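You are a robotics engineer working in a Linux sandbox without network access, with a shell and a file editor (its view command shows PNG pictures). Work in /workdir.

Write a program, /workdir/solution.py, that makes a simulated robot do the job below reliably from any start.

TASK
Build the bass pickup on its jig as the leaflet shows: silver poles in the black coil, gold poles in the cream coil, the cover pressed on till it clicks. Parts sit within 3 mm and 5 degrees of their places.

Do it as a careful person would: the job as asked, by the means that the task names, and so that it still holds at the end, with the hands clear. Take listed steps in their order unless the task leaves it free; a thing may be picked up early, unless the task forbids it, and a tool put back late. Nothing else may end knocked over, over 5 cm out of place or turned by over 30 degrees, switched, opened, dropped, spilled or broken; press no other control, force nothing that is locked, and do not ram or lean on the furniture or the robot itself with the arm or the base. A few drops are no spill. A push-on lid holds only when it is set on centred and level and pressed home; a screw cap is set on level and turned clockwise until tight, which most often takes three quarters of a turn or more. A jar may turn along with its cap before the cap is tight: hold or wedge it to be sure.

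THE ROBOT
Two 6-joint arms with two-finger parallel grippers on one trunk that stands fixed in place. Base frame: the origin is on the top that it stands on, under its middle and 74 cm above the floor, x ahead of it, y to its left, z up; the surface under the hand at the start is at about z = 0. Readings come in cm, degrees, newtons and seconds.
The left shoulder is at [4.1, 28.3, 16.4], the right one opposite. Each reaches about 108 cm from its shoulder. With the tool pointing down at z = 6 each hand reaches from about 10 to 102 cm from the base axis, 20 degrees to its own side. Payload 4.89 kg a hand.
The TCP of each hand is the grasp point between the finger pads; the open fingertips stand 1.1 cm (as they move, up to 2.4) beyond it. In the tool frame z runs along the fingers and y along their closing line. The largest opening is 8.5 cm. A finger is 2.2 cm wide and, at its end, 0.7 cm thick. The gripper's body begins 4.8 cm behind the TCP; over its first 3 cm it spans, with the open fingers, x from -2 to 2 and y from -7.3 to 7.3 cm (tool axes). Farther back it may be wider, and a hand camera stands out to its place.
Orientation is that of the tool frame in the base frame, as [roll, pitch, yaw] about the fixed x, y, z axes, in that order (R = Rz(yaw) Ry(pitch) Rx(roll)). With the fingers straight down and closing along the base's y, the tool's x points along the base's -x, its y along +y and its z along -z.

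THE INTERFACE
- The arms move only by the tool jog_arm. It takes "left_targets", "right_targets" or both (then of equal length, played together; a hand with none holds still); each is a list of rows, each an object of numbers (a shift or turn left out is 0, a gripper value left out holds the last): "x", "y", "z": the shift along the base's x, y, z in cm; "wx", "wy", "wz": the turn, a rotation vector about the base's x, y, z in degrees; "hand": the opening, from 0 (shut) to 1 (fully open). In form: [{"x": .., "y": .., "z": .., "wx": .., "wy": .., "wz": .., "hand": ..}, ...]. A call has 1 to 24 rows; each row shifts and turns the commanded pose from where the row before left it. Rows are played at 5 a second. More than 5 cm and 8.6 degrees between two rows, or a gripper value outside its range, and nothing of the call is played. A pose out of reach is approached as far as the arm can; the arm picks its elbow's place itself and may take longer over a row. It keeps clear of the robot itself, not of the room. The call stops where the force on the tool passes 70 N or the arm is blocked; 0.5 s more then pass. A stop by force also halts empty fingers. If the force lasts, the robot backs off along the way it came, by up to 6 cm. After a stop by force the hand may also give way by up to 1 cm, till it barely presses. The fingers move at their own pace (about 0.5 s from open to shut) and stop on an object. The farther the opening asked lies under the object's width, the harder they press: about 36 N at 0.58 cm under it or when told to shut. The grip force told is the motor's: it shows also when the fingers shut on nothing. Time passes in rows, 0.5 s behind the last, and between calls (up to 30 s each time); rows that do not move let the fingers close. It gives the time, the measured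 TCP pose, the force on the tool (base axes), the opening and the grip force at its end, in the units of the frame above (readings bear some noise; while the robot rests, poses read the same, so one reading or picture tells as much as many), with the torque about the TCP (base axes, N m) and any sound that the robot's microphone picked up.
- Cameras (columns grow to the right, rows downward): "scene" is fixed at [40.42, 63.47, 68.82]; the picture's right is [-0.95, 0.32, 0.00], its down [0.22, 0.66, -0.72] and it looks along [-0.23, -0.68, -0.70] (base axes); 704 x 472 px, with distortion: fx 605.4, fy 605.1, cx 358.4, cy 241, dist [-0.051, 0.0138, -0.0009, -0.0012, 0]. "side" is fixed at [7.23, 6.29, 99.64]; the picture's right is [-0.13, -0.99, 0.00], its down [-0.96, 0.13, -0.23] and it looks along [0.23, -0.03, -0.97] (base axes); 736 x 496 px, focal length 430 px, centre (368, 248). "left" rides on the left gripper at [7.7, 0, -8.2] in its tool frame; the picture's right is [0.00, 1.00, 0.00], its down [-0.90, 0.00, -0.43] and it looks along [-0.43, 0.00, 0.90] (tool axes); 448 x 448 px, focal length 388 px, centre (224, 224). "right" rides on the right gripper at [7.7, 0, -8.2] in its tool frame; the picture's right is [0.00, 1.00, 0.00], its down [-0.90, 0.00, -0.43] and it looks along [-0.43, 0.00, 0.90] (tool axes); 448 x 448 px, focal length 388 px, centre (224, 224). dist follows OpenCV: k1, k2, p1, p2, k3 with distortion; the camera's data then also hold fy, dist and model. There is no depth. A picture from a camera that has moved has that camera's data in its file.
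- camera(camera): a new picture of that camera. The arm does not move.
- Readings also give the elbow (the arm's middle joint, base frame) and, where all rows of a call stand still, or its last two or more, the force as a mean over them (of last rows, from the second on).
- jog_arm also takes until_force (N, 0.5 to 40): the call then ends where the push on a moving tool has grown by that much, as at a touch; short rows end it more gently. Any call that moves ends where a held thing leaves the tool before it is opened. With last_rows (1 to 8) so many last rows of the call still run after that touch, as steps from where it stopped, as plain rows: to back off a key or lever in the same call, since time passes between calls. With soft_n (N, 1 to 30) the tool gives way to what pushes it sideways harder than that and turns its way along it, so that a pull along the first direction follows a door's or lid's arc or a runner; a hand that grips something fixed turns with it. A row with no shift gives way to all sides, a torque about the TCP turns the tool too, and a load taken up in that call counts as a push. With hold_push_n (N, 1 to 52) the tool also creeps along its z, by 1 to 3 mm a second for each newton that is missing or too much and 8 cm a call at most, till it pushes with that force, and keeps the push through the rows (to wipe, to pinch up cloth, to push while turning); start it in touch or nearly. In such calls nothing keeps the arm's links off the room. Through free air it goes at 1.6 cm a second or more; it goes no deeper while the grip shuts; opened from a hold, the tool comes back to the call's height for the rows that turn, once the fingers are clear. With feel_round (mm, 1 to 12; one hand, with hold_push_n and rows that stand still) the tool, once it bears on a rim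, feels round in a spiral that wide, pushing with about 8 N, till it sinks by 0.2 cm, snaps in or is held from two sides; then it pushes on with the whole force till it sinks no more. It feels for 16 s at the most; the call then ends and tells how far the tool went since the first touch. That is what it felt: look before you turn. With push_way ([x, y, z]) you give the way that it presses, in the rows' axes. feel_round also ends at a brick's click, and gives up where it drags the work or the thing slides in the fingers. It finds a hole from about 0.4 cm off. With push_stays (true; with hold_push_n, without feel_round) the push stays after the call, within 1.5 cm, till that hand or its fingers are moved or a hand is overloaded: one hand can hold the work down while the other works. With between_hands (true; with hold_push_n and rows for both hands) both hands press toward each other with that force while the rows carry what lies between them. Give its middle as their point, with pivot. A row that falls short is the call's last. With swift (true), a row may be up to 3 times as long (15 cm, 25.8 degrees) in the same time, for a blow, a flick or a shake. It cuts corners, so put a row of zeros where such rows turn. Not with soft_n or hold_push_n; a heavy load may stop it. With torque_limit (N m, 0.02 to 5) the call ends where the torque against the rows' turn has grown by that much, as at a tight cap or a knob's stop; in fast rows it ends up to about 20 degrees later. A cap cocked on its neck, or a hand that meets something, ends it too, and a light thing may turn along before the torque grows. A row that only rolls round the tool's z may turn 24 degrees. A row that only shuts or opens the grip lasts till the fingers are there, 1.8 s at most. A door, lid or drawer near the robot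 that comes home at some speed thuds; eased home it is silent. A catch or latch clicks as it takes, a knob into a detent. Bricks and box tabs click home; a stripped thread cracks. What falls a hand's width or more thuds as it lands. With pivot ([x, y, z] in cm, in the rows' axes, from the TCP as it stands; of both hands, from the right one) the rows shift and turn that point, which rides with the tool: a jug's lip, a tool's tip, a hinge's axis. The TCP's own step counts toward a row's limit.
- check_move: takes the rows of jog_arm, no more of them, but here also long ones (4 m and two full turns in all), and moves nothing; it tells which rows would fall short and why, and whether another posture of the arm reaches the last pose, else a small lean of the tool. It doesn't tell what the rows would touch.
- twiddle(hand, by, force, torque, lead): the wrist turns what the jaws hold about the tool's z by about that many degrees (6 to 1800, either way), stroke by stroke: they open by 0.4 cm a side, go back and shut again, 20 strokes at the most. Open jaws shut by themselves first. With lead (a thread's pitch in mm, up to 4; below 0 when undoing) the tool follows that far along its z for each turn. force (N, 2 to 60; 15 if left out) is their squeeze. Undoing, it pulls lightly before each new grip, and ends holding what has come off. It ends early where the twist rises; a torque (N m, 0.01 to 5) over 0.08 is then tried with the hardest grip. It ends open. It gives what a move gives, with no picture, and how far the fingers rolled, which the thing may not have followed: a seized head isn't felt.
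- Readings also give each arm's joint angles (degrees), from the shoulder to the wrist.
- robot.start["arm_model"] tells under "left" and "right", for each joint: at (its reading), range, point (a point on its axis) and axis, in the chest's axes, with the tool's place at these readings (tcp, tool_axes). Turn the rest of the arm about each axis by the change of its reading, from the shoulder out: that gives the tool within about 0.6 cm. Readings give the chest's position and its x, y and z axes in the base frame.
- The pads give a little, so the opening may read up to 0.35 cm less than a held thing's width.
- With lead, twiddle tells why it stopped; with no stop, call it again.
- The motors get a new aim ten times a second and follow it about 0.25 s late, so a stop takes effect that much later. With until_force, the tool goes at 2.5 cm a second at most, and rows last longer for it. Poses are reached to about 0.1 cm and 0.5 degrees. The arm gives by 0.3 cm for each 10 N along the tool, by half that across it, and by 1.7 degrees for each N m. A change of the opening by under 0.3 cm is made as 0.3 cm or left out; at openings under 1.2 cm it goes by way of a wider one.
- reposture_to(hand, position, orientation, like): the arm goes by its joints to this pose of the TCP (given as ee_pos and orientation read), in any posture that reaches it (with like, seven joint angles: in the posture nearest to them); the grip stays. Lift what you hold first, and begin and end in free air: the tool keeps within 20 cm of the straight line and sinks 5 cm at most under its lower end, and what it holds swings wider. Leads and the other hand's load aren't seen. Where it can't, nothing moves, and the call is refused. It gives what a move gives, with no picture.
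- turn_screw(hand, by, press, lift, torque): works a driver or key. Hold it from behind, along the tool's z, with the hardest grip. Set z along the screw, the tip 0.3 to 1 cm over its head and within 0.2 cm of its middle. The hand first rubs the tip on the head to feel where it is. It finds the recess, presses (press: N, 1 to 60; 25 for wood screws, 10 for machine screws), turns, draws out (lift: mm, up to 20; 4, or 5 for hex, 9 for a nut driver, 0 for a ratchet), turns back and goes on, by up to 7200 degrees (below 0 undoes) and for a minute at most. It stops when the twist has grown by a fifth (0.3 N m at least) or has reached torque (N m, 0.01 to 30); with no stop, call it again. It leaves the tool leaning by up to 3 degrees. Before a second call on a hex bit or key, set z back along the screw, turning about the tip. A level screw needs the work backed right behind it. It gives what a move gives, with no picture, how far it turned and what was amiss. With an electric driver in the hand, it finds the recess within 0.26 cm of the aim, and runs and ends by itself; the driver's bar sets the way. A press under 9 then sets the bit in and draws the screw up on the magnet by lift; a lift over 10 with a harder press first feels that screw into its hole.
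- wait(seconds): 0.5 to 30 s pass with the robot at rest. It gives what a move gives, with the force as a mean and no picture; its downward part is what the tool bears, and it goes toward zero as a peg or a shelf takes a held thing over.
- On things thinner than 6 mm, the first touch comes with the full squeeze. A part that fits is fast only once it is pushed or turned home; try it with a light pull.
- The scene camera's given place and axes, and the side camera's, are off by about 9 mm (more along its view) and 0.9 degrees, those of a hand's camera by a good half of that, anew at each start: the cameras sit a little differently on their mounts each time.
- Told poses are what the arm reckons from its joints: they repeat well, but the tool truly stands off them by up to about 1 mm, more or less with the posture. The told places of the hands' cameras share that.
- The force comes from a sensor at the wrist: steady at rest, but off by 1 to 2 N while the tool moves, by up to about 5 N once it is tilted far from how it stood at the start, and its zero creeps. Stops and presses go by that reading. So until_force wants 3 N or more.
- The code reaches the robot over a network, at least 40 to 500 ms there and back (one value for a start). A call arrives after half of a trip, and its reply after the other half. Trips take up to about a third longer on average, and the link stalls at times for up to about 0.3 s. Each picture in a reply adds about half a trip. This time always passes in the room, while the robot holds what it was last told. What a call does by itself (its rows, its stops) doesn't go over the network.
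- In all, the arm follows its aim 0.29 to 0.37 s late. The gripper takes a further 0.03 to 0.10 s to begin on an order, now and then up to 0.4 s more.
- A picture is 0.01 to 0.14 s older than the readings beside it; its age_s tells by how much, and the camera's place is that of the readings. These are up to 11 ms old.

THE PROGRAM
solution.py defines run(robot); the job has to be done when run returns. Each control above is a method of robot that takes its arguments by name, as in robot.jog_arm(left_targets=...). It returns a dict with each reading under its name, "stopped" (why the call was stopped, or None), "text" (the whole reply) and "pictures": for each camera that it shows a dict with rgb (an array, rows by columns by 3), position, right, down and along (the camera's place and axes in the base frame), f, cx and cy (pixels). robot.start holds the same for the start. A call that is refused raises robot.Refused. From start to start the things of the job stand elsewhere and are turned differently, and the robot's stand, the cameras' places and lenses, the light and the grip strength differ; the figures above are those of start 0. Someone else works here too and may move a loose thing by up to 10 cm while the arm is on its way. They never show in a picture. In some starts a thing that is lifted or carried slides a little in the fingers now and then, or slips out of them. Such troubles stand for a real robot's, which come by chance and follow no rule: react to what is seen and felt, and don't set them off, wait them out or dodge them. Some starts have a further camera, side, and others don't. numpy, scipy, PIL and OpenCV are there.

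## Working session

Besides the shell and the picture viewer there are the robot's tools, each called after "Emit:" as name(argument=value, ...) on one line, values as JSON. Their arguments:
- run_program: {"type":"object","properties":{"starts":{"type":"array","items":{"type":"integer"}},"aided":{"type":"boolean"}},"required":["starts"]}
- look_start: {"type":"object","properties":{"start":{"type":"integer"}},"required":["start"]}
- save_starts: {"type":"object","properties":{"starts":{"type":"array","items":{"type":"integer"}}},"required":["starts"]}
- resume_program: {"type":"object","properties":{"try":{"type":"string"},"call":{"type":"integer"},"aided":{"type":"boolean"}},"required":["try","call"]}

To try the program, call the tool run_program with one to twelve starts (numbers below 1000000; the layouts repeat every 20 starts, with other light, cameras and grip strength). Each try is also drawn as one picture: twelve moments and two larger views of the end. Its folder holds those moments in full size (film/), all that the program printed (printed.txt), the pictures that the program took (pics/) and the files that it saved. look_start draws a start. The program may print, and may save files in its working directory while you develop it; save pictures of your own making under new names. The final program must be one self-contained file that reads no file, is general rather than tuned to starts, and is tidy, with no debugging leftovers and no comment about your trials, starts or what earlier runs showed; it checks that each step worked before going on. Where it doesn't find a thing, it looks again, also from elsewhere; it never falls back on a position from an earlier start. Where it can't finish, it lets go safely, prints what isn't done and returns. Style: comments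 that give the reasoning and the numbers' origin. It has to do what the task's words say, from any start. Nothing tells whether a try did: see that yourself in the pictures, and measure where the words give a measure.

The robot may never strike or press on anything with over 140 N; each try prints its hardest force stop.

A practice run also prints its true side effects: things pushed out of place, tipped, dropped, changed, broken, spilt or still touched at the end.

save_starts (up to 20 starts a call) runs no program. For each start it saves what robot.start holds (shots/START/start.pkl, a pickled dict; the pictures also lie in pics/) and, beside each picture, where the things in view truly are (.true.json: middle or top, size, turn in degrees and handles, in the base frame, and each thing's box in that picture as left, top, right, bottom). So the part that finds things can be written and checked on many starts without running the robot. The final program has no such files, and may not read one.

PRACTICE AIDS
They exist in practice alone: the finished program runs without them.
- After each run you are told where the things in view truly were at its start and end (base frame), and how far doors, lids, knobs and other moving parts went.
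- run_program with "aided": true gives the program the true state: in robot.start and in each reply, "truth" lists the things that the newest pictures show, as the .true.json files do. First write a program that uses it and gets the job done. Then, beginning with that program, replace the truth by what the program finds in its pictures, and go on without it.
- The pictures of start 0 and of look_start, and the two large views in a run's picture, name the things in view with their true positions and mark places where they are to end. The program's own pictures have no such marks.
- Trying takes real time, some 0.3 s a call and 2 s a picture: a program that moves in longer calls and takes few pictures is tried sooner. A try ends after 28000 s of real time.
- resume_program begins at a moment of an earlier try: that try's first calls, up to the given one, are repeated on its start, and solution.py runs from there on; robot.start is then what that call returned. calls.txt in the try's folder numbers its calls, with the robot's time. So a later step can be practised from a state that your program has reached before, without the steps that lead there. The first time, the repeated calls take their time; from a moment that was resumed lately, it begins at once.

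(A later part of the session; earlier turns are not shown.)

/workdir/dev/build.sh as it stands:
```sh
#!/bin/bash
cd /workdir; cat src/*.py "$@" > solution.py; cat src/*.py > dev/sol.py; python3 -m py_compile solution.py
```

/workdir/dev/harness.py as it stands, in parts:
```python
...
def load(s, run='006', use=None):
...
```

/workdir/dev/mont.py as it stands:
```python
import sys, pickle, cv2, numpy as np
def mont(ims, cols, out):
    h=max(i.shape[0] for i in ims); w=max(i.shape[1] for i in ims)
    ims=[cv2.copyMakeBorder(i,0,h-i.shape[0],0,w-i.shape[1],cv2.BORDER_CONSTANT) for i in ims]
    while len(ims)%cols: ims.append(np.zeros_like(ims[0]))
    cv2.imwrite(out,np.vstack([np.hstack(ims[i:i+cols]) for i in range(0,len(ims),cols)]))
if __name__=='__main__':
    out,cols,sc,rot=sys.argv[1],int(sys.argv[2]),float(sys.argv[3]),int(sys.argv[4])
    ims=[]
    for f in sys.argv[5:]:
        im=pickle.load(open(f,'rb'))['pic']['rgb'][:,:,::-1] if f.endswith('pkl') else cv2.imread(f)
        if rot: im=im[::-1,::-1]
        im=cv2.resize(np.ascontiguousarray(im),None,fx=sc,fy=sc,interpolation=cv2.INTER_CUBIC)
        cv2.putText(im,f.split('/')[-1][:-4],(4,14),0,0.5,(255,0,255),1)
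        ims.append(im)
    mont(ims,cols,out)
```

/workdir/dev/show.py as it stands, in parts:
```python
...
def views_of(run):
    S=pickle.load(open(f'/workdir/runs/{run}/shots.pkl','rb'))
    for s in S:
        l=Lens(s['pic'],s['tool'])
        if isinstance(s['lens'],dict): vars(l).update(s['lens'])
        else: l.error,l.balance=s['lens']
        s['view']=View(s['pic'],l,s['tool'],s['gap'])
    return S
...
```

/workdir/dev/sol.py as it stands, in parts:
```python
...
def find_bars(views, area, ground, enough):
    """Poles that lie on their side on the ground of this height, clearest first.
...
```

```bash
cd /workdir; grep -n -v "^#[0-9]* \(bar\|held\|jig\|base\|error\|gap\|close\)" runs/015_start10/notes.txt | cut -c1-260 | sed -n 30,220p
```

```text
81:#50 seated? silver pole None 0.67 [0.   0.   0.19] [0.00 -0.00 -0.19 | 0.0 0.0 0.0]
82:#50 bear 0.55 [-1.4 -2.2  7.9]
88:#53 stock [('silver pole', [19.1, -1.6, 0.0], 0), ('silver pole', [27.7, 7.1, 5.0], 90)]
89:#53 plan left silver pole [13.4  8.4  0. ] tilt 0 cost -0.65 lean 0 1.2 seat 0.95
91:#54 plan right silver pole [ 17.  -10.9   0. ] tilt 0 cost -0.66 lean 0 1.2 seat 0.95
95:#56 DROP silver pole [23.4 -1.1 10.6]
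96:#56 SETBACK the silver pole was dropped on purpose
103:#59 stock [('silver pole', [19.2, -1.5, 0.0], 0), ('gold pole', [13.4, 8.4, 0.0], 0), ('gold pole', [13.2, 0.5, 0.0], 0), ('silver pole', [22.0, -2.1, 0.5], 90), ('silver pole', [27.9, 7.2, 5.0], 90)]
104:#59 no plan silver pole [-5.2 -3.   0. ] [0, 0]
105:#59 plan right silver pole [ -5.4 -13.3   0. ] tilt 0 cost -0.68 lean 0 1.2 seat 0.95
107:#60 SETBACK the silver pole isn't where it was
108:#63 stock []
109:#63 plan right silver pole [19.2 -1.5  0. ] tilt 0 cost -0.61 lean 0 1.2 seat 0.95
117:#66 set 0.86 let go 0.46 [-0.5 -1.7  7.8]
118:#66 felt 0.84 [-1.2 -1.6  8.2] [0.08 -0.14 -1.30 | -0.9 -0.4 0.2]
123:#67 set 0.87 let go 0.46 [-0.8 -1.5  8.3]
124:#67 felt 0.85 [ 1.9 -1.3  7.4] [-0.26 0.24 -1.31 | 0.5 0.7 0.3]
125:#67 SETBACK the silver pole doesn't go in
126:#67 put down silver pole 0 0.036373790194232924 [21.   6.   3.9]
135:#70 stock [('silver pole', [20.9, 5.7, 0.0], 0), ('gold pole', [13.2, 0.5, 0.0], 0), ('gold pole', [13.4, 8.4, 0.0], 0), ('silver pole', [21.9, -2.2, 0.5], 90), ('silver pole', [27.4, 7.3, 5.0], 90)]
136:#70 plan left silver pole [20.9  5.7  0. ] tilt 0 cost -0.63 lean 0 1.2 seat 0.95
144:#73 set 0.88 let go 0.46 [-1.9  1.   9.2]
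145:#73 felt 0.87 [0.1 0.4 8.4] [0.01 -0.11 -1.33 | -0.7 0.0 -0.4]
150:#74 set 0.86 let go 0.47 [-2.   1.4  9.2]
151:#74 felt 0.82 [-1.3  0.4  8.7] [-0.22 0.15 -1.28 | 0.6 1.0 -0.0]
152:#74 SETBACK the silver pole doesn't go in
153:#74 put down silver pole 0 0.2146980098546294 [21.1  6.   3.9]
165:#77 stock [('silver pole', [20.9, 6.1, 0.0], 0), ('gold pole', [13.4, 8.4, 0.0], 0), ('gold pole', [13.2, 0.5, 0.0], 0), ('silver pole', [21.8, -2.2, 0.5], 90), ('silver pole', [27.5, 7.2, 5.0], 90)]
166:#77 plan left silver pole [20.9  6.1  0. ] tilt 0 cost -0.64 lean 0 1.2 seat 0.95
170:#79 DROP silver pole [24.8  6.7 10.5]
171:#79 SETBACK the silver pole was dropped on purpose
181:#82 stock [('gold pole', [13.2, 0.5, 0.0], 0), ('gold pole', [13.4, 8.4, 0.0], 0), ('silver pole', [21.9, -2.2, 0.5], 90), ('silver pole', [26.3, 8.7, 0.9], 0), ('silver pole', [27.5, 7.2, 5.0], 90)]
182:#82 plan left silver pole [26.3  8.7  0.9] tilt 0 cost 0.06 lean 12 1.2 seat 0.95
190:#85 set 0.79 let go 0.66 [-1.8  0.3  8.8]
191:#85 felt 0.8 [-1.5 -0.4  7.4] [-0.57 -0.20 -1.38 | -0.4 0.7 0.5]
196:#86 set 1.17 let go 0.66 [-0.4  0.2  8.5]
197:#86 felt 1.09 [ 0.7 -2.   7.2] [-0.51 -0.16 -1.69 | 0.2 -0.2 -0.5]
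198:#86 SETBACK the silver pole doesn't go in
199:#86 put down silver pole 0 12.04521948291611 [20.5  9.3  3.9]
207:#89 stock [('gold pole', [13.4, 8.4, 0.0], 0), ('gold pole', [13.2, 0.5, 0.0], 0), ('silver pole', [20.6, 9.2, 0.0], 0), ('silver pole', [21.9, -2.2, 0.5], 90), ('silver pole', [27.2, 7.5, 5.0], 90)]
208:#89 plan left silver pole [20.6  9.2  0. ] tilt 0 cost -0.65 lean 0 1.2 seat 0.95
216:#92 set 0.85 let go 0.44 [-1.3  0.4  9.1]
217:#92 felt 0.85 [-0.9  1.2  8.8] [-0.25 -0.11 -1.29 | -0.7 0.8 0.6]
222:#93 set 0.84 let go 0.45 [-1.8  1.3  8.8]
223:#93 felt 0.81 [-1.7 -0.1  6.9] [-0.05 0.24 -1.26 | 1.1 0.1 0.7]
224:#93 SETBACK the silver pole doesn't go in
225:#93 put down silver pole 0 0.3651855939951929 [21.   6.   3.9]
236:#96 stock [('gold pole', [13.4, 8.4, 0.0], 0), ('gold pole', [13.2, 0.5, 0.0], 0), ('silver pole', [20.8, 6.1, 0.0], 0), ('silver pole', [21.9, -2.2, 0.5], 90), ('silver pole', [27.4, 7.6, 5.0], 90)]
237:#96 plan left silver pole [20.8  6.1  0. ] tilt 0 cost -0.63 lean 0 1.2 seat 0.95
245:#99 set 1.4 let go 0.48 [-0.7 -1.5  8.3]
246:#99 felt 0.85 [-1.3 -0.2  6.3] [0.17 -0.00 -1.33 | -0.8 0.3 0.2]
251:#100 set 0.84 let go 0.48 [-1.6 -2.   8.2]
252:#100 felt 0.89 [ 2.8 -7.3  6. ] [0.31 -0.11 -1.37 | -0.3 -0.5 0.7]
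253:#100 SETBACK the silver pole doesn't go in
254:#100 put down silver pole 0 0.3009826372046689 [21.   6.   3.9]
265:#103 stock [('silver pole', [21.3, 5.8, 0.0], 0), ('gold pole', [13.4, 8.4, 0.0], 0), ('gold pole', [13.2, 0.5, 0.0], 0), ('silver pole', [21.9, -2.1, 0.5], 90), ('silver pole', [27.2, 7.5, 5.0], 90)]
266:#103 plan left silver pole [21.3  5.8  0. ] tilt 0 cost -0.63 lean 0 1.2 seat 0.95
274:#106 set 0.86 let go 0.47 [-1.3  1.1  8. ]
275:#106 felt 0.83 [-2.5  1.3  8.3] [-0.40 0.23 -1.30 | 1.3 0.5 -0.2]
280:#107 set 1.54 let go 0.47 [-2.6  1.6  7.8]
281:#107 felt 0.88 [-1.3  0.7  8.5] [-0.27 0.08 -1.35 | -0.2 -0.4 0.5]
282:#107 SETBACK the silver pole doesn't go in
283:#107 put down silver pole 0 0.21138198898026417 [21.   6.   3.9]
297:#110 stock [('gold pole', [13.4, 8.4, 0.0], 0), ('gold pole', [13.2, 0.5, 0.0], 0), ('silver pole', [20.7, 6.1, 0.0], 0), ('silver pole', [21.9, -2.1, 0.5], 90), ('silver pole', [27.3, 7.5, 5.0], 90)]
298:#110 plan left silver pole [20.7  6.1  0. ] tilt 0 cost -0.64 lean 0 1.2 seat 0.95
306:#113 set 0.85 let go 0.46 [-1.8  0.7  8.5]
307:#113 felt 0.86 [-0.7  1.3  8.7] [-0.39 -0.10 -1.32 | -0.6 0.6 -0.0]
312:#114 set 0.83 let go 0.46 [-1.5  0.5  8.3]
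313:#114 felt 0.82 [-2.7  1.1  8.4] [-0.11 0.27 -1.28 | 1.3 0.7 -0.1]
314:#114 SETBACK the silver pole doesn't go in
315:#114 put down silver pole 0 0.4554762504579912 [21.   6.   3.9]
327:#117 stock [('gold pole', [13.4, 8.4, 0.0], 0), ('silver pole', [20.8, 6.1, 0.0], 0), ('gold pole', [13.2, 0.5, 0.0], 0), ('silver pole', [21.8, -2.2, 0.5], 90), ('silver pole', [27.4, 7.5, 5.0], 90)]
328:#117 plan left silver pole [20.8  6.1  0. ] tilt 0 cost -0.63 lean 0 1.2 seat 0.95
336:#120 set 0.87 let go 0.44 [-2.8  1.3  9. ]
337:#120 felt 0.88 [-1.1  0.5  8.3] [-0.27 -0.19 -1.32 | -0.8 0.7 -0.2]
342:#121 set 0.84 let go 0.44 [-2.4  1.2  8.6]
343:#121 felt 0.9 [-0.4 -6.5  3.9] [0.41 -0.06 -1.35 | -0.1 -0.6 0.1]
344:#121 SETBACK the silver pole doesn't go in
345:#121 put down silver pole 0 0.1106687529994872 [21.   6.   3.9]
356:#124 stock [('silver pole', [21.3, 5.8, 0.0], 0), ('gold pole', [13.4, 8.4, 0.0], 0), ('gold pole', [13.2, 0.5, 0.0], 0), ('silver pole', [21.9, -2.2, 0.5], 90), ('silver pole', [27.4, 7.4, 5.0], 90)]
357:#124 plan left silver pole [21.3  5.8  0. ] tilt 0 cost -0.63 lean 0 1.2 seat 0.95
365:#127 set 0.85 let go 0.42 [-2.2  1.1  9.2]
366:#127 felt 0.82 [-8.2  1.7  8.3] [0.04 0.25 -1.24 | 1.1 0.4 0.6]
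371:#128 set 0.88 let go 0.42 [-2.4  1.5  8.9]
372:#128 felt 0.85 [-3.2  1.4  8.7] [-0.13 0.19 -1.27 | 1.3 0.4 0.7]
373:#128 SETBACK the silver pole doesn't go in
374:#128 put down silver pole 0 0.27490823018206356 [21.   6.   3.9]
385:#131 stock [('gold pole', [13.4, 8.4, 0.0], 0), ('gold pole', [13.2, 0.5, 0.0], 0), ('silver pole', [21.0, 6.0, 0.0], 0), ('silver pole', [21.9, -2.1, 0.5], 90), ('silver pole', [27.8, 7.4, 5.0], 90)]
386:#131 plan left silver pole [21.  6.  0.] tilt 0 cost -0.63 lean 0 1.2 seat 0.95
394:#134 set 0.86 let go 0.44 [-2.2  2.   9.2]
395:#134 felt 0.89 [-1.2  1.7  8.5] [0.05 -0.31 -1.33 | -1.2 -0.1 0.4]
400:#135 set 0.87 let go 0.44 [-3.3  0.9  7.3]
401:#135 felt 0.86 [-5.2 -1.8  8.5] [0.07 0.18 -1.30 | 0.5 -0.3 0.2]
402:#135 SETBACK the silver pole doesn't go in
403:#135 put down silver pole 0 0.14007745481379175 [21.   6.   3.9]
413:#138 stock [('gold pole', [13.2, 0.5, 0.0], 0), ('gold pole', [13.4, 8.4, 0.0], 0), ('silver pole', [21.1, 6.0, 0.0], 0), ('silver pole', [21.9, -2.1, 0.5], 90), ('silver pole', [27.7, 7.6, 5.0], 90)]
414:#138 plan left silver pole [21.1  6.   0. ] tilt 0 cost -0.63 lean 0 1.2 seat 0.95
422:#141 set 0.85 let go 0.49 [-2.9  2.1  8.8]
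423:#141 felt 0.86 [-1.5  1.6  8.2] [-0.24 -0.23 -1.36 | -0.7 0.9 -0.3]
428:#142 set 0.88 let go 0.49 [-3.   1.9  8.6]
429:#142 felt 0.9 [-0.2  2.1  8.1] [0.05 -0.27 -1.39 | -1.2 0.0 0.0]
430:#142 SETBACK the silver pole doesn't go in
431:#142 put down silver pole 0 0.03193213342009926 [21.   6.   3.9]
441:#145 stock [('silver pole', [21.1, 6.0, 0.0], 0), ('gold pole', [13.4, 8.4, 0.0], 0), ('gold pole', [13.2, 0.5, 0.0], 0), ('silver pole', [21.9, -2.2, 0.5], 90), ('silver pole', [27.4, 7.6, 4.9], 90)]
442:#145 plan left silver pole [21.1  6.   0. ] tilt 0 cost -0.63 lean 0 1.2 seat 0.95
450:#148 set 0.87 let go 0.49 [-2.5  0.9  8.8]
451:#148 felt 0.83 [-3.2  1.4  9. ] [-0.13 0.25 -1.33 | 1.4 0.8 -0.4]
456:#149 set 0.88 let go 0.48 [-2.8  1.5  9.3]
457:#149 felt 0.86 [-2.   1.7  9.2] [-0.22 -0.24 -1.34 | -0.6 0.7 -0.4]
458:#149 SETBACK the silver pole doesn't go in
459:#149 put down silver pole 0 0.09651535062110383 [20.9  6.   3.9]
472:#152 stock [('gold pole', [13.4, 8.4, 0.0], 0), ('silver pole', [20.8, 6.2, 0.0], 0), ('gold pole', [13.2, 0.5, 0.0], 0), ('silver pole', [21.9, -2.2, 0.5], 90), ('silver pole', [27.3, 7.6, 5.0], 90)]
473:#152 plan left silver pole [20.8  6.2  0. ] tilt 0 cost -0.64 lean 0 1.2 seat 0.95
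481:#155 set 0.87 let go 0.47 [-1.9  0.6  8.3]
482:#155 felt 0.87 [-3.   1.4  9.1] [0.03 0.21 -1.34 | 1.2 0.2 -0.3]
487:#156 set 0.87 let go 0.47 [-2.7  1.5  8.6]
488:#156 felt 0.88 [-1.3  1.5  8.5] [-0.21 -0.24 -1.35 | -0.7 0.5 -0.2]
489:#156 SETBACK the silver pole doesn't go in
490:#156 put down silver pole 0 0.060822214896290916 [21.   6.   3.9]
505:#159 stock [('gold pole', [13.4, 8.4, 0.0], 0), ('gold pole', [13.2, 0.5, 0.0], 0), ('silver pole', [20.9, 6.1, 0.0], 0), ('silver pole', [21.8, -2.1, 0.5], 90), ('silver pole', [27.3, 7.5, 5.0], 90)]
506:#159 plan left silver pole [20.9  6.1  0. ] tilt 0 cost -0.64 lean 0 1.2 seat 0.95
514:#162 set 0.87 let go 0.4 [-2.2  1.5  8.8]
515:#162 felt 0.86 [-2.3  2.1  9.3] [0.15 0.09 -1.26 | -0.0 -0.1 -0.2]
520:#163 set 0.86 let go 0.4 [-2.1  1.1  8.1]
521:#163 felt 0.89 [0.1 2.  7.5] [-0.04 -0.30 -1.29 | -0.8 -0.2 -0.6]
522:#163 SETBACK the silver pole doesn't go in
523:#163 put down silver pole 0 0.06215665765833478 [20.9  6.   4. ]
535:#166 stock [('silver pole', [21.0, 6.0, 0.0], 0), ('gold pole', [13.4, 8.4, 0.0], 0), ('gold pole', [13.2, 0.5, 0.0], 0), ('silver pole', [21.9, -2.2, 0.5], 90), ('silver pole', [27.3, 7.6, 5.0], 90)]
536:#166 plan left silver pole [21.  6.  0.] tilt 0 cost -0.63 lean 0 1.2 seat 0.95
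544:#169 set 0.87 let go 0.44 [-2.7  2.3  8.6]
545:#169 felt 0.87 [0.3 2.7 7.9] [-0.11 -0.17 -1.32 | -0.7 0.4 0.3]
550:#170 set 0.87 let go 0.44 [-2.5  2.   8.9]
551:#170 felt 0.22 [-2.6  2.4  6.6] [0.04 0.05 -0.67 | -1.5 -2.4 1.4]
554:#171 seated? silver pole silver pole 1.0 [0.   0.   0.07] [0.00 0.00 0.07 | -0.0 0.0 0.0]
555:#171 ===== silver pole
556:#171 plan left silver pole [21.9 -2.2  0.5] tilt 90 cost -0.58 lean 0 1.2 bench 2.38
560:#172 put down silver pole 90 89.99999999999999 [20.5  1.6  2.5]
566:#175 stock [('gold pole', [13.2, 0.5, 0.0], 0), ('gold pole', [13.4, 8.4, 0.0], 0), ('silver pole', [21.8, -0.1, 0.5], 90)]
567:#175 plan left silver pole [21.8 -0.1  0.5] tilt 90 cost -0.58 lean 0 1.2 other hand 0.95
572:#176 taken 0.92 [2.  0.8 1.1] [0.07 -0.01 -0.07 | -0.2 0.3 0.1]
573:#176 put down silver pole 0 0.8819340603613455 [36. -3.  4.]
575:#179 stock [('gold pole', [42.3, 8.0, 0.0], 0), ('silver pole', [36.0, -3.2, 0.0], 0)]
576:#179 plan right silver pole [36.  -3.2  0. ] tilt 0 cost -0.61 lean 0 1.2 seat 0.95
584:#182 set -0.06 let go 0.5 [-1.9 -1.5  8.5]
587:#183 seated? silver pole silver pole 1.0 [0.   0.   0.01] [-0.00 -0.00 0.01 | 0.0 -0.0 -0.0]
588:#183 ===== silver pole
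589:#183 plan right gold pole [ 23.7 -18.9   0. ] tilt 0 cost -0.71 lean 0 1.2 seat 0.95
591:#184 plan left gold pole [13.2  0.5  0. ] tilt 0 cost -0.52 lean 0 1.2 seat 0.95
593:#185 plan left gold pole [42.3  8.   0. ] tilt 0 cost -0.65 lean 0 1.2 seat 0.95
613:#196 stock [('cover', [43.3, -24.7, 0.0], 0), ('gold pole', [42.3, 8.0, 0.0], 0), ('gold pole', [13.2, 0.5, 0.0], 0), ('gold pole', [13.4, 8.4, 0.0], 0), ('gold pole', [23.7, -18.9, 0.0], 0), ('silver pole', [-5.2, -2.9, 0.0], 0), ('silver pole', [18.1, 21
614:#196 no plan silver pole [-5.2 -2.9  0. ] [0, 0]
615:#196 plan left silver pole [18.1 21.   0.5] tilt 90 cost -0.57 lean 0 1.2 bench 2.38
619:#197 put down silver pole 90 89.99999999999999 [21.5 16.4  2.6]
626:#200 stock [('gold pole', [13.4, 8.4, 0.0], 0), ('silver pole', [21.6, 17.1, 0.5], 90)]
627:#200 plan left silver pole [ -5.1 -32.8   0.5] tilt 90 cost 1.24 lean 15 1.2 bench 0.95
629:#201 SETBACK the silver pole isn't where it was
630:#204 stock []
631:#204 plan right silver pole [21.6 17.1  0.5] tilt 90 cost -0.49 lean 0 1.2 other hand 0.95
636:#205 taken 0.92 [-4.2  0.3  0.8] [-0.01 -0.07 -0.00 | 0.2 0.1 0.1]
637:#205 put down silver pole 0 0.4958152212084599 [39.1  3.   4. ]
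639:#208 stock [('silver pole', [39.0, 3.0, 0.0], 0), ('gold pole', [42.3, 8.0, 0.0], 0)]
640:#208 plan left silver pole [39.  3.  0.] tilt 0 cost -0.61 lean 0 1.2 seat 0.95
648:#211 set -0.03 let go 0.41 [-3.2  1.9  9. ]
651:#212 seated? silver pole silver pole 1.0 [0.   0.   0.02] [0.00 -0.00 0.02 | 0.0 0.0 -0.0]
652:#212 ===== gold pole
653:#212 plan left gold pole [13.2  0.5  0. ] tilt 0 cost -0.55 lean 0 1.2 seat 0.95
661:#215 set -0.05 let go 0.45 [-2.1  1.8  8.4]
664:#216 seated? gold pole gold pole 1.0 [0.   0.   0.01] [0.00 0.00 0.01 | -0.0 0.0 0.0]
665:#216 ===== gold pole
666:#216 plan right gold pole [ 23.7 -18.9   0. ] tilt 0 cost -0.71 lean 0 1.2 seat 0.95
674:#219 set -0.04 let go 0.5 [0.6 1.1 8.2]
677:#220 seated? gold pole None 1.0 [0. 0. 0.] [0.00 0.00 -0.00 | -0.0 0.0 -0.0]
678:#220 bear -0.05 [-1.2 -1.6  9. ]
679:#220 ===== gold pole
680:#220 plan left gold pole [13.4  8.4  0. ] tilt 0 cost -0.65 lean 0 1.2 seat 0.95
688:#223 set -0.03 let go 0.41 [-3.7  2.   9. ]
691:#224 seated? gold pole None 1.0 [0.01 0.   0.01] [0.00 0.01 -0.01 | -0.0 0.0 0.0]
692:#224 bear -0.05 [-3.   1.4  8.5]
693:#224 ===== gold pole
694:#224 plan left gold pole [42.3  8.   0. ] tilt 0 cost -0.65 lean 0 1.2 seat 0.95
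702:#227 set -0.07 let go 0.42 [-3.5  1.7  8.8]
705:#228 seated? gold pole gold pole 1.0 [0.01 0.   0.03] [0.00 0.01 -0.03 | -0.0 0.0 0.0]
706:#228 ===== cover
707:#228 plan right cover [ 43.3 -24.7   0. ] tilt 0 cost -0.69 lean 0 1.2 seat 5.38
715:#231 set 0.1 let go 0.0 [-2.   0.1  8.2]
716:#231 press [-2.6 -2.6 13.6] 5.72 
717:#231 press [-1.2 -0.8 17.7] 5.72 
718:#231 press [-2.  -2.1 22.4] 5.7 
719:#231 press [-5.6 -3.4 26. ] 5.65 snap
722:#233 seated? cover cover 0.92 [0.12 0.05 0.14] [0.01 0.07 0.07 | 1.2 0.2 0.6]
```

```bash
cd /workdir; cat dev/crop.py; grep -n "^#\(110\|126\|134\|156\) bar" runs/015_start18/notes.txt | cut -c1-200; python3 dev/crop.py /tmp/a.png 4 7 015_start18:21,3,4.5:101,102,103,108,109,110,124,125,126,132,133,134; ls runs/015_start10 | head -20; cat runs/015_start10/printed.txt | tail -30
```

```text
# crop.py out cols half_cm run:x,y,z:idx,idx,... : crops about a world point
import sys; sys.path.insert(0,'/workdir/dev')
from show import *
out,cols,half=sys.argv[1],int(sys.argv[2]),float(sys.argv[3])
ims=[]; cache={}
for a in sys.argv[4:]:
    run,p,idx=a.split(':'); p=np.array([float(x) for x in p.split(',')])
    S=cache.setdefault(run,None) or views_of(run); cache[run]=S
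    for i in idx.split(','):
        s=S[int(i)]; v=s['view']; d=np.linalg.norm(v.camera[:3,3]-p)
        im=overlay(s,[],0.55,[*v.project(p),half*v.focal/d],False)
        cv2.putText(im,run[4:]+' '+i+' d%.0f'%d,(4,14),0,0.45,(255,255,255),1); ims.append(im)
mont(ims,cols,out)
216:#110 bar 0 0.42 [30.2  3.3  0.6] True False [-0.04 -0.01  0.53]
248:#126 bar 0 0.37 [31.   3.5  0.6] True False [-0.07 -0.02  0.61]
249:#126 bar 0 0.15 [44.4 -9.6  0.6] False True [ 0.79  0.31 -0.43]
250:#126 bar 0 0.14 [43.4 -8.1  0.6] True False [0.01 0.   0.34]
251:#126 bar 0 0.14 [43.2 -4.8  0.6] True False [0.02 0.01 0.3 ]
252:#126 bar 0 0.14 [43.3 -6.4  0.6] True False [0.01 0.01 0.31]
253:#126 bar 0 0.13 [22.3 10.2  0.6] False True [0.5  0.2  0.11]
275:#134 bar 0 0.2 [23.2 13.4  0.6] False True [ 0.6   0.12 -0.64]
276:#134 bar 0 0.19 [44.6 -8.6  0.6] False True [ 0.79  0.31 -0.37]
277:#134 bar 0 0.18 [ 44.7 -10.2   0.6] False True [ 0.78  0.31 -0.37]
278:#134 bar 0 0.13 [ 43.7 -11.    0.6] True False [-0.   -0.    0.43]
279:#134 bar 0 0.12 [43.3 -4.3  0.6] True False [0.01 0.   0.34]
280:#134 bar 0 0.12 [20.3 -1.2  0.6] False True [ 0.56  0.21 -0.08]
313:#156 bar 0 0.26 [ -6.  -12.1   0.6] False True [1.19 0.21 0.22]
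314:#156 bar 0 0.25 [44.1 -6.4  0.6] False True [ 0.74  0.29 -0.43]
315:#156 bar 0 0.23 [ -4.8 -11.7   0.6] False True [ 0.91  0.27 -0.19]
316:#156 bar 0 0.21 [44.  -5.   0.6] False True [ 0.74  0.29 -0.43]
317:#156 bar 0 0.18 [49.5 -7.1  0.6] False True [ 0.82  0.33 -0.66]
318:#156 bar 0 0.17 [46.3 -3.3  0.6] False True [ 0.88  0.22 -0.36]
319:#156 bar 0 0.17 [44.9 -3.4  0.6] False True [ 0.76  0.3  -0.39]
320:#156 bar 0 0.17 [48.  -2.9  0.6] False True [ 0.79  0.31 -0.49]
321:#156 bar 0 0.16 [ 49.7 -11.1   0.6] False True [ 0.81  0.33 -0.65]
322:#156 bar 0 0.16 [ 49.6 -15.7   0.6] False True [ 0.52  0.22 -0.54]
323:#156 bar 0 0.15 [49.3 -3.5  0.6] False True [ 0.8   0.32 -0.55]
324:#156 bar 0 0.15 [ 49.8 -12.8   0.6] False True [ 0.83  0.34 -0.65]
325:#156 bar 0 0.15 [49.6 -8.8  0.6] False True [ 0.83  0.34 -0.67]
326:#156 bar 0 0.15 [55.4 18.   0.6] True False [0.07 0.04 0.02]
327:#156 bar 0 0.14 [22.1  0.6  0.6] True False [0.14 0.04 0.33]
328:#156 bar 0 0.14 [20.4 -0.1  0.6] True False [0.13 0.04 0.56]
329:#156 bar 0 0.13 [ 43.7 -13.9   0.6] True False [-0.06 -0.02  0.34]
330:#156 bar 0 0.12 [ 47.8 -15.9   0.6] False True [ 0.63  0.26 -0.42]
calls.txt
film
film.png
moves.txt
notes.txt
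pics
printed.txt
shots.pkl
solution.py
Setback: the silver pole was dropped on purpose.
Setback: the silver pole was dropped on purpose.
Setback: the silver pole isn't where it was.
Setback: the silver pole doesn't go in.
Setback: the silver pole doesn't go in.
Setback: the silver pole was dropped on purpose.
Setback: the silver pole doesn't go in.
Setback: the silver pole doesn't go in.
Setback: the silver pole doesn't go in.
Setback: the silver pole doesn't go in.
Setback: the silver pole doesn't go in.
Setback: the silver pole doesn't go in.
Setback: the silver pole doesn't go in.
Setback: the silver pole doesn't go in.
Setback: the silver pole doesn't go in.
Setback: the silver pole doesn't go in.
Setback: the silver pole doesn't go in.
Setback: the silver pole doesn't go in.
Setback: the silver pole isn't where it was.
The pickup is built and its cover has clicked.
pictures 234 cpu 293
```

View /tmp/a.png

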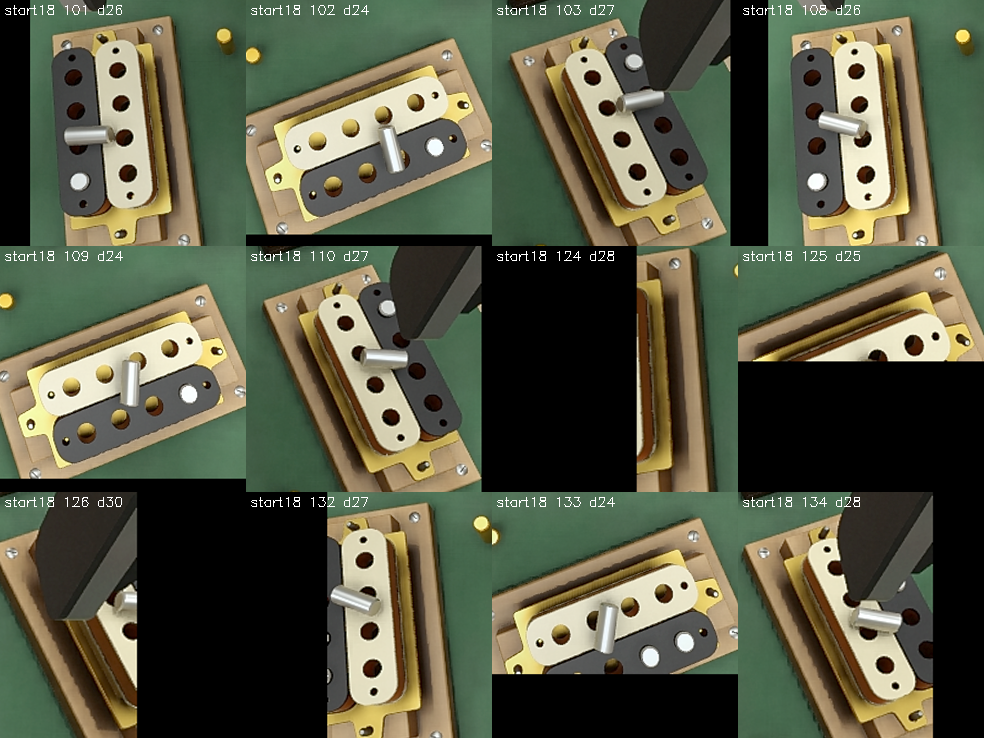

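```bash
cd /workdir; bash dev/build.sh; cat dev/show.py | head -40; cat > /tmp/t.py <<'E'
import sys; sys.path.insert(0,'/workdir/dev')
import show, sol
from show import *
sol.note=lambda *a: print(*a)
S=views_of('015_start18')
for idx in [(101,102,103),(108,109,110),(132,133,134),(144,145,146),tuple(range(147,157))]:
    print(idx)
    sol.find_bars([S[i]['view'] for i in idx], (15,27,-3,9), 4.45, 0.08)
E
python3 /tmp/t.py
```

```text
# usage: show.py run out cols scale idx[:x,y,half] ...   draws the last fit of each shape
import sys, pickle, numpy as np, cv2
sys.path.insert(0,'/workdir/dev')
import sol
from sol import *
from mont import mont
sol.POLE_ENDS=sol.POLE_FACE
def views_of(run):
    S=pickle.load(open(f'/workdir/runs/{run}/shots.pkl','rb'))
    for s in S:
        l=Lens(s['pic'],s['tool'])
        if isinstance(s['lens'],dict): vars(l).update(s['lens'])
        else: l.error,l.balance=s['lens']
        s['view']=View(s['pic'],l,s['tool'],s['gap'])
    return S
def overlay(s, fits, sc=1.0, crop=None, draw=True):
    v=s['view']; im=np.ascontiguousarray(s['pic']['rgb'][:,:,::-1])
    off=np.zeros(2); size=int(448*sc)
    if crop is not None:
        off=np.array(crop[:2])-crop[2]; sc=size/(2*crop[2])
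    M=np.array([[sc,0,-off[0]*sc],[0,sc,-off[1]*sc]])
    im=cv2.warpAffine(im,M,(size,size),flags=cv2.INTER_CUBIC)
    im=(255*(im/255.)**0.75).astype(np.uint8)
    for f in fits if draw else []:
        pts,n,o,found=find_edges(v,getattr(sol,f['shape']),f['T'],f['solids'],2)
        if not len(pts): continue
        for p,ok in zip((v.project(carry(f['T'],pts))-off)*sc,found&(abs(o)<1)):
            cv2.circle(im,tuple(np.round(p*16).astype(int).tolist()),18,(255,255,0) if ok else (255,0,255),-1,cv2.LINE_AA,4)
    return np.ascontiguousarray(im[::-1,::-1])
if __name__=='__main__':
    run,out,cols,sc=sys.argv[1],sys.argv[2],int(sys.argv[3]),float(sys.argv[4])
    S=views_of(run); ims=[]
    for a in sys.argv[5:]:
        draw=not a.endswith('n'); a=a.rstrip('n')
        i,*c=a.split(':'); s=S[int(i)]
        fits=list({f['shape']:f for f in s['fits']}.values())
        crop=None
        if c and ',' in c[0]: crop=[float(x) for x in c[0].split(',')]
        elif c:
            f=s['fits'][int(c[1]) if len(c)>1 else 0]
(101, 102, 103)
bar 4.5 0.32 [19.3  2.5  5.1] True False [-0.08 -0.03  0.6 ]
bar 4.5 0.2 [21.9 -0.4  5.1] True False [0.13 0.03 0.61]
bar 4.5 0.13 [22.   6.5  5.1] True False [0.13 0.03 0.58]
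bar 4.5 0.12 [21.8  2.4  5.1] True False [0.13 0.03 0.53]
bar 4.5 0.12 [20.4 -0.4  5.1] True False [0.13 0.03 0.61]
bar 4.5 0.11 [23.1  6.5  5.1] False True [ 0.66  0.22 -0.17]
bar 4.5 0.1 [21.8  3.8  5.1] True False [0.13 0.03 0.55]
bar 4.5 0.1 [23.3  3.2  5.1] False True [ 0.63  0.24 -0.37]
(108, 109, 110)
bar 4.5 0.19 [20.2  2.9  5.1] True False [-0.07 -0.02  0.68]
bar 4.5 0.17 [21.9  2.6  5.1] True False [0.13 0.03 0.58]
bar 4.5 0.17 [21.9 -0.4  5.1] True False [0.13 0.03 0.7 ]
bar 4.5 0.16 [22.7  1.2  5.1] False True [ 1.08  0.33 -0.61]
bar 4.5 0.15 [21.9  6.5  5.1] True False [0.12 0.03 0.65]
bar 4.5 0.12 [23.2  6.6  5.1] False True [ 0.63  0.21 -0.09]
bar 4.5 0.12 [20.5  6.5  5.1] True False [0.12 0.03 0.66]
bar 4.5 0.12 [21.8  4.1  5.1] True False [0.14 0.03 0.56]
bar 4.5 0.1 [20.4 -0.4  5.1] True False [0.13 0.03 0.69]
bar 4.5 0.1 [21.4 -2.   5.1] False True [0.68 0.17 0.39]
bar 4.5 0.08 [21.5  7.9  5.1] False True [0.61 0.15 0.26]
(132, 133, 134)
bar 4.5 0.25 [22.8  0.9  5.1] False True [ 1.32  0.37 -0.69]
bar 4.5 0.22 [20.6  3.7  5.1] True False [-0.08 -0.03  0.61]
bar 4.5 0.2 [22.8  6.3  5.1] False True [ 1.17  0.29 -0.33]
bar 4.5 0.2 [22.  -0.4  5.1] True False [0.14 0.03 0.65]
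bar 4.5 0.19 [22.   2.8  5.1] True False [0.14 0.03 0.49]
bar 4.5 0.16 [20.5 -0.4  5.1] True False [0.14 0.03 0.63]
bar 4.5 0.12 [21.8 -1.7  5.1] False True [0.58 0.18 0.2 ]
bar 4.5 0.1 [21.8  7.8  5.1] False True [0.56 0.12 0.33]
(144, 145, 146)
bar 4.5 0.31 [21.3  3.4  5.1] True False [-0.05 -0.02  0.53]
bar 4.5 0.2 [19.1  8.   5.1] False True [0.86 0.2  0.06]
bar 4.5 0.19 [21.7  8.   5.1] False True [0.82 0.17 0.26]
bar 4.5 0.18 [21.8  6.7  5.1] True False [0.14 0.03 0.58]
bar 4.5 0.16 [20.4  6.7  5.1] True False [0.14 0.03 0.59]
(147, 148, 149, 150, 151, 152, 153, 154, 155, 156)
bar 4.5 0.17 [21.8 -0.5  5.1] True False [0.11 0.02 0.64]
bar 4.5 0.15 [20.3 -0.4  5.1] True False [0.1  0.02 0.65]
bar 4.5 0.15 [21.4  3.6  5.1] True False [-0.12 -0.05  0.66]
bar 4.5 0.15 [20.3  6.5  5.1] True False [0.12 0.03 0.59]
bar 4.5 0.14 [21.9  6.4  5.1] True False [0.14 0.03 0.58]
bar 4.5 0.13 [21.5 -1.9  5.1] False True [0.7  0.18 0.19]
bar 4.5 0.11 [22.7  4.5  5.1] False True [ 0.51  0.22 -0.11]
bar 4.5 0.1 [20.3  2.3  5.1] True False [0.09 0.02 0.62]
```

View /workdir/runs/015_start10/film.png

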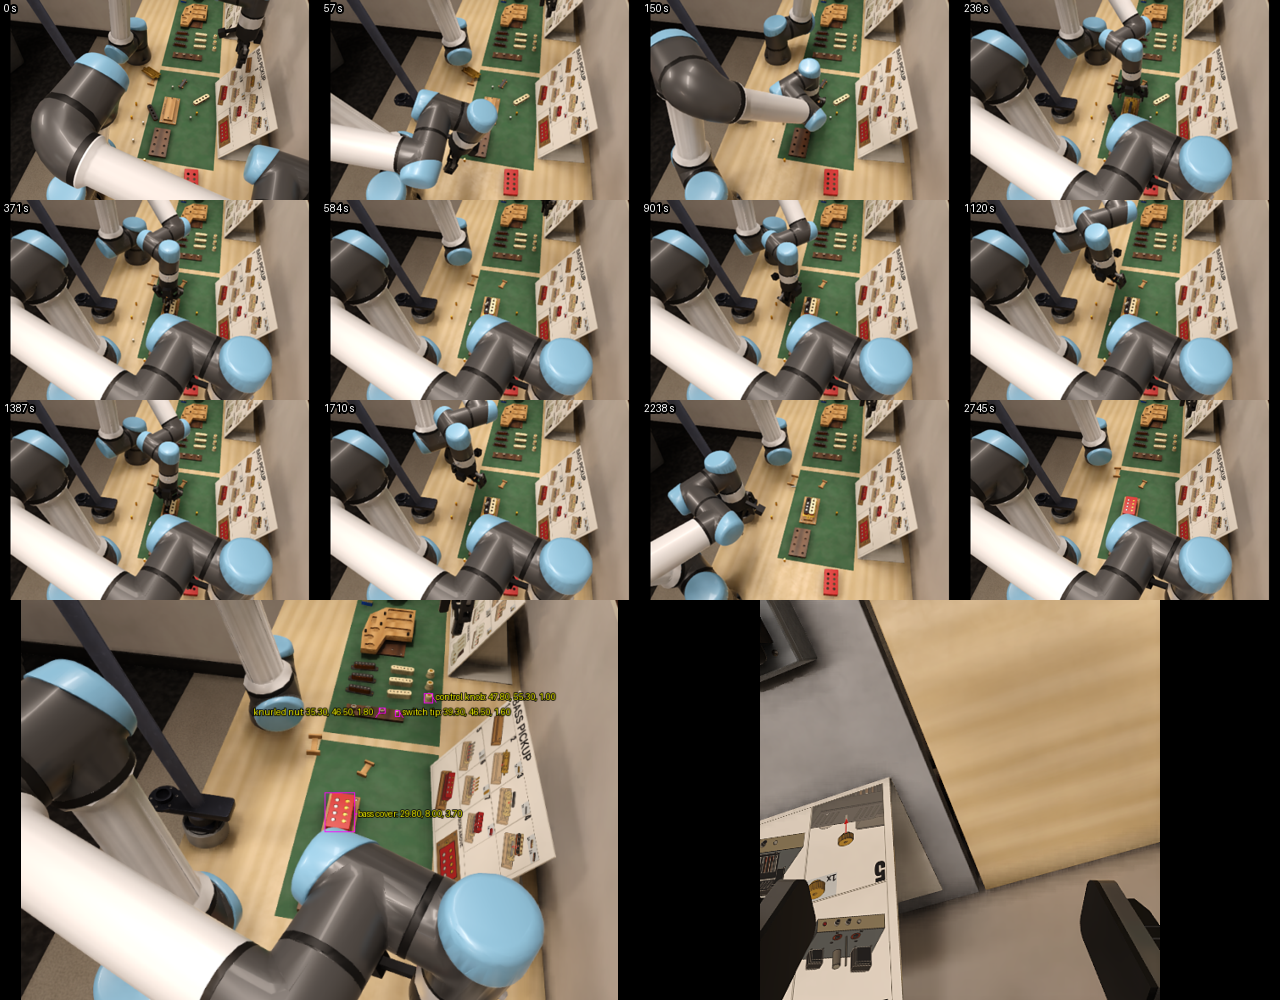

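```bash
cd /workdir; grep "stock" runs/015_start10/notes.txt | head -3 | cut -c1-900; cat > /tmp/t.py <<'E'
import pickle
S=pickle.load(open('/workdir/runs/015_start10/shots.pkl','rb'))
last={}
for i,s in enumerate(S):
    for t in s['truth'] or []:
        if i==0 and 0: print(t)
        n=t.get('name')
        if 'rest' in n:
            p=tuple(round(x,0) for x in (t.get('middle') or t.get('top')))
            if last.get(n)!=p: print(i,n,t)
            last[n]=p
E
python3 /tmp/t.py | cut -c1-300
```

```text
#19 stock [('plate', [16.1, 30.0, 1.1], 11), ('cover', [43.2, -24.7, 0.0], 0), ('rack', [28.3, -9.5, 0.0], 0), ('cream coil', [43.6, 16.9, 0.0], 0), ('black coil', [22.0, 5.2, 0.0], 0), ('magnet', [33.5, 25.3, 1.0], 0), ('gold pole', [42.2, 8.0, 0.0], 0), ('silver pole', [39.7, 4.9, 0.0], 0), ('silver pole', [28.8, 21.7, 0.0], 0), ('silver pole', [19.2, -1.5, 0.0], 0), ('silver pole', [13.4, 8.4, 0.0], 0), ('gold pole', [13.3, 0.5, 0.0], 0), ('silver pole', [17.0, -10.9, 0.0], 0), ('gold pole', [23.7, -18.9, 0.0], 0), ('silver pole', [-5.2, -3.0, 0.0], 0), ('silver pole', [-5.4, -13.3, 0.0], 0)]
#28 stock [('plate rest', [17.9, 25.2, 0.0], 0)]
#53 stock [('silver pole', [19.1, -1.6, 0.0], 0), ('silver pole', [27.7, 7.1, 5.0], 90)]Traceback (most recent call last):
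  File "/tmp/t.py", line 9, in <module>
    p=tuple(round(x,0) for x in (t.get('middle') or t.get('top')))
                                 ^^^^^^^^^^^^^^^^^^^^^^^^^^^^^^^
TypeError: 'NoneType' object is not iterable
```

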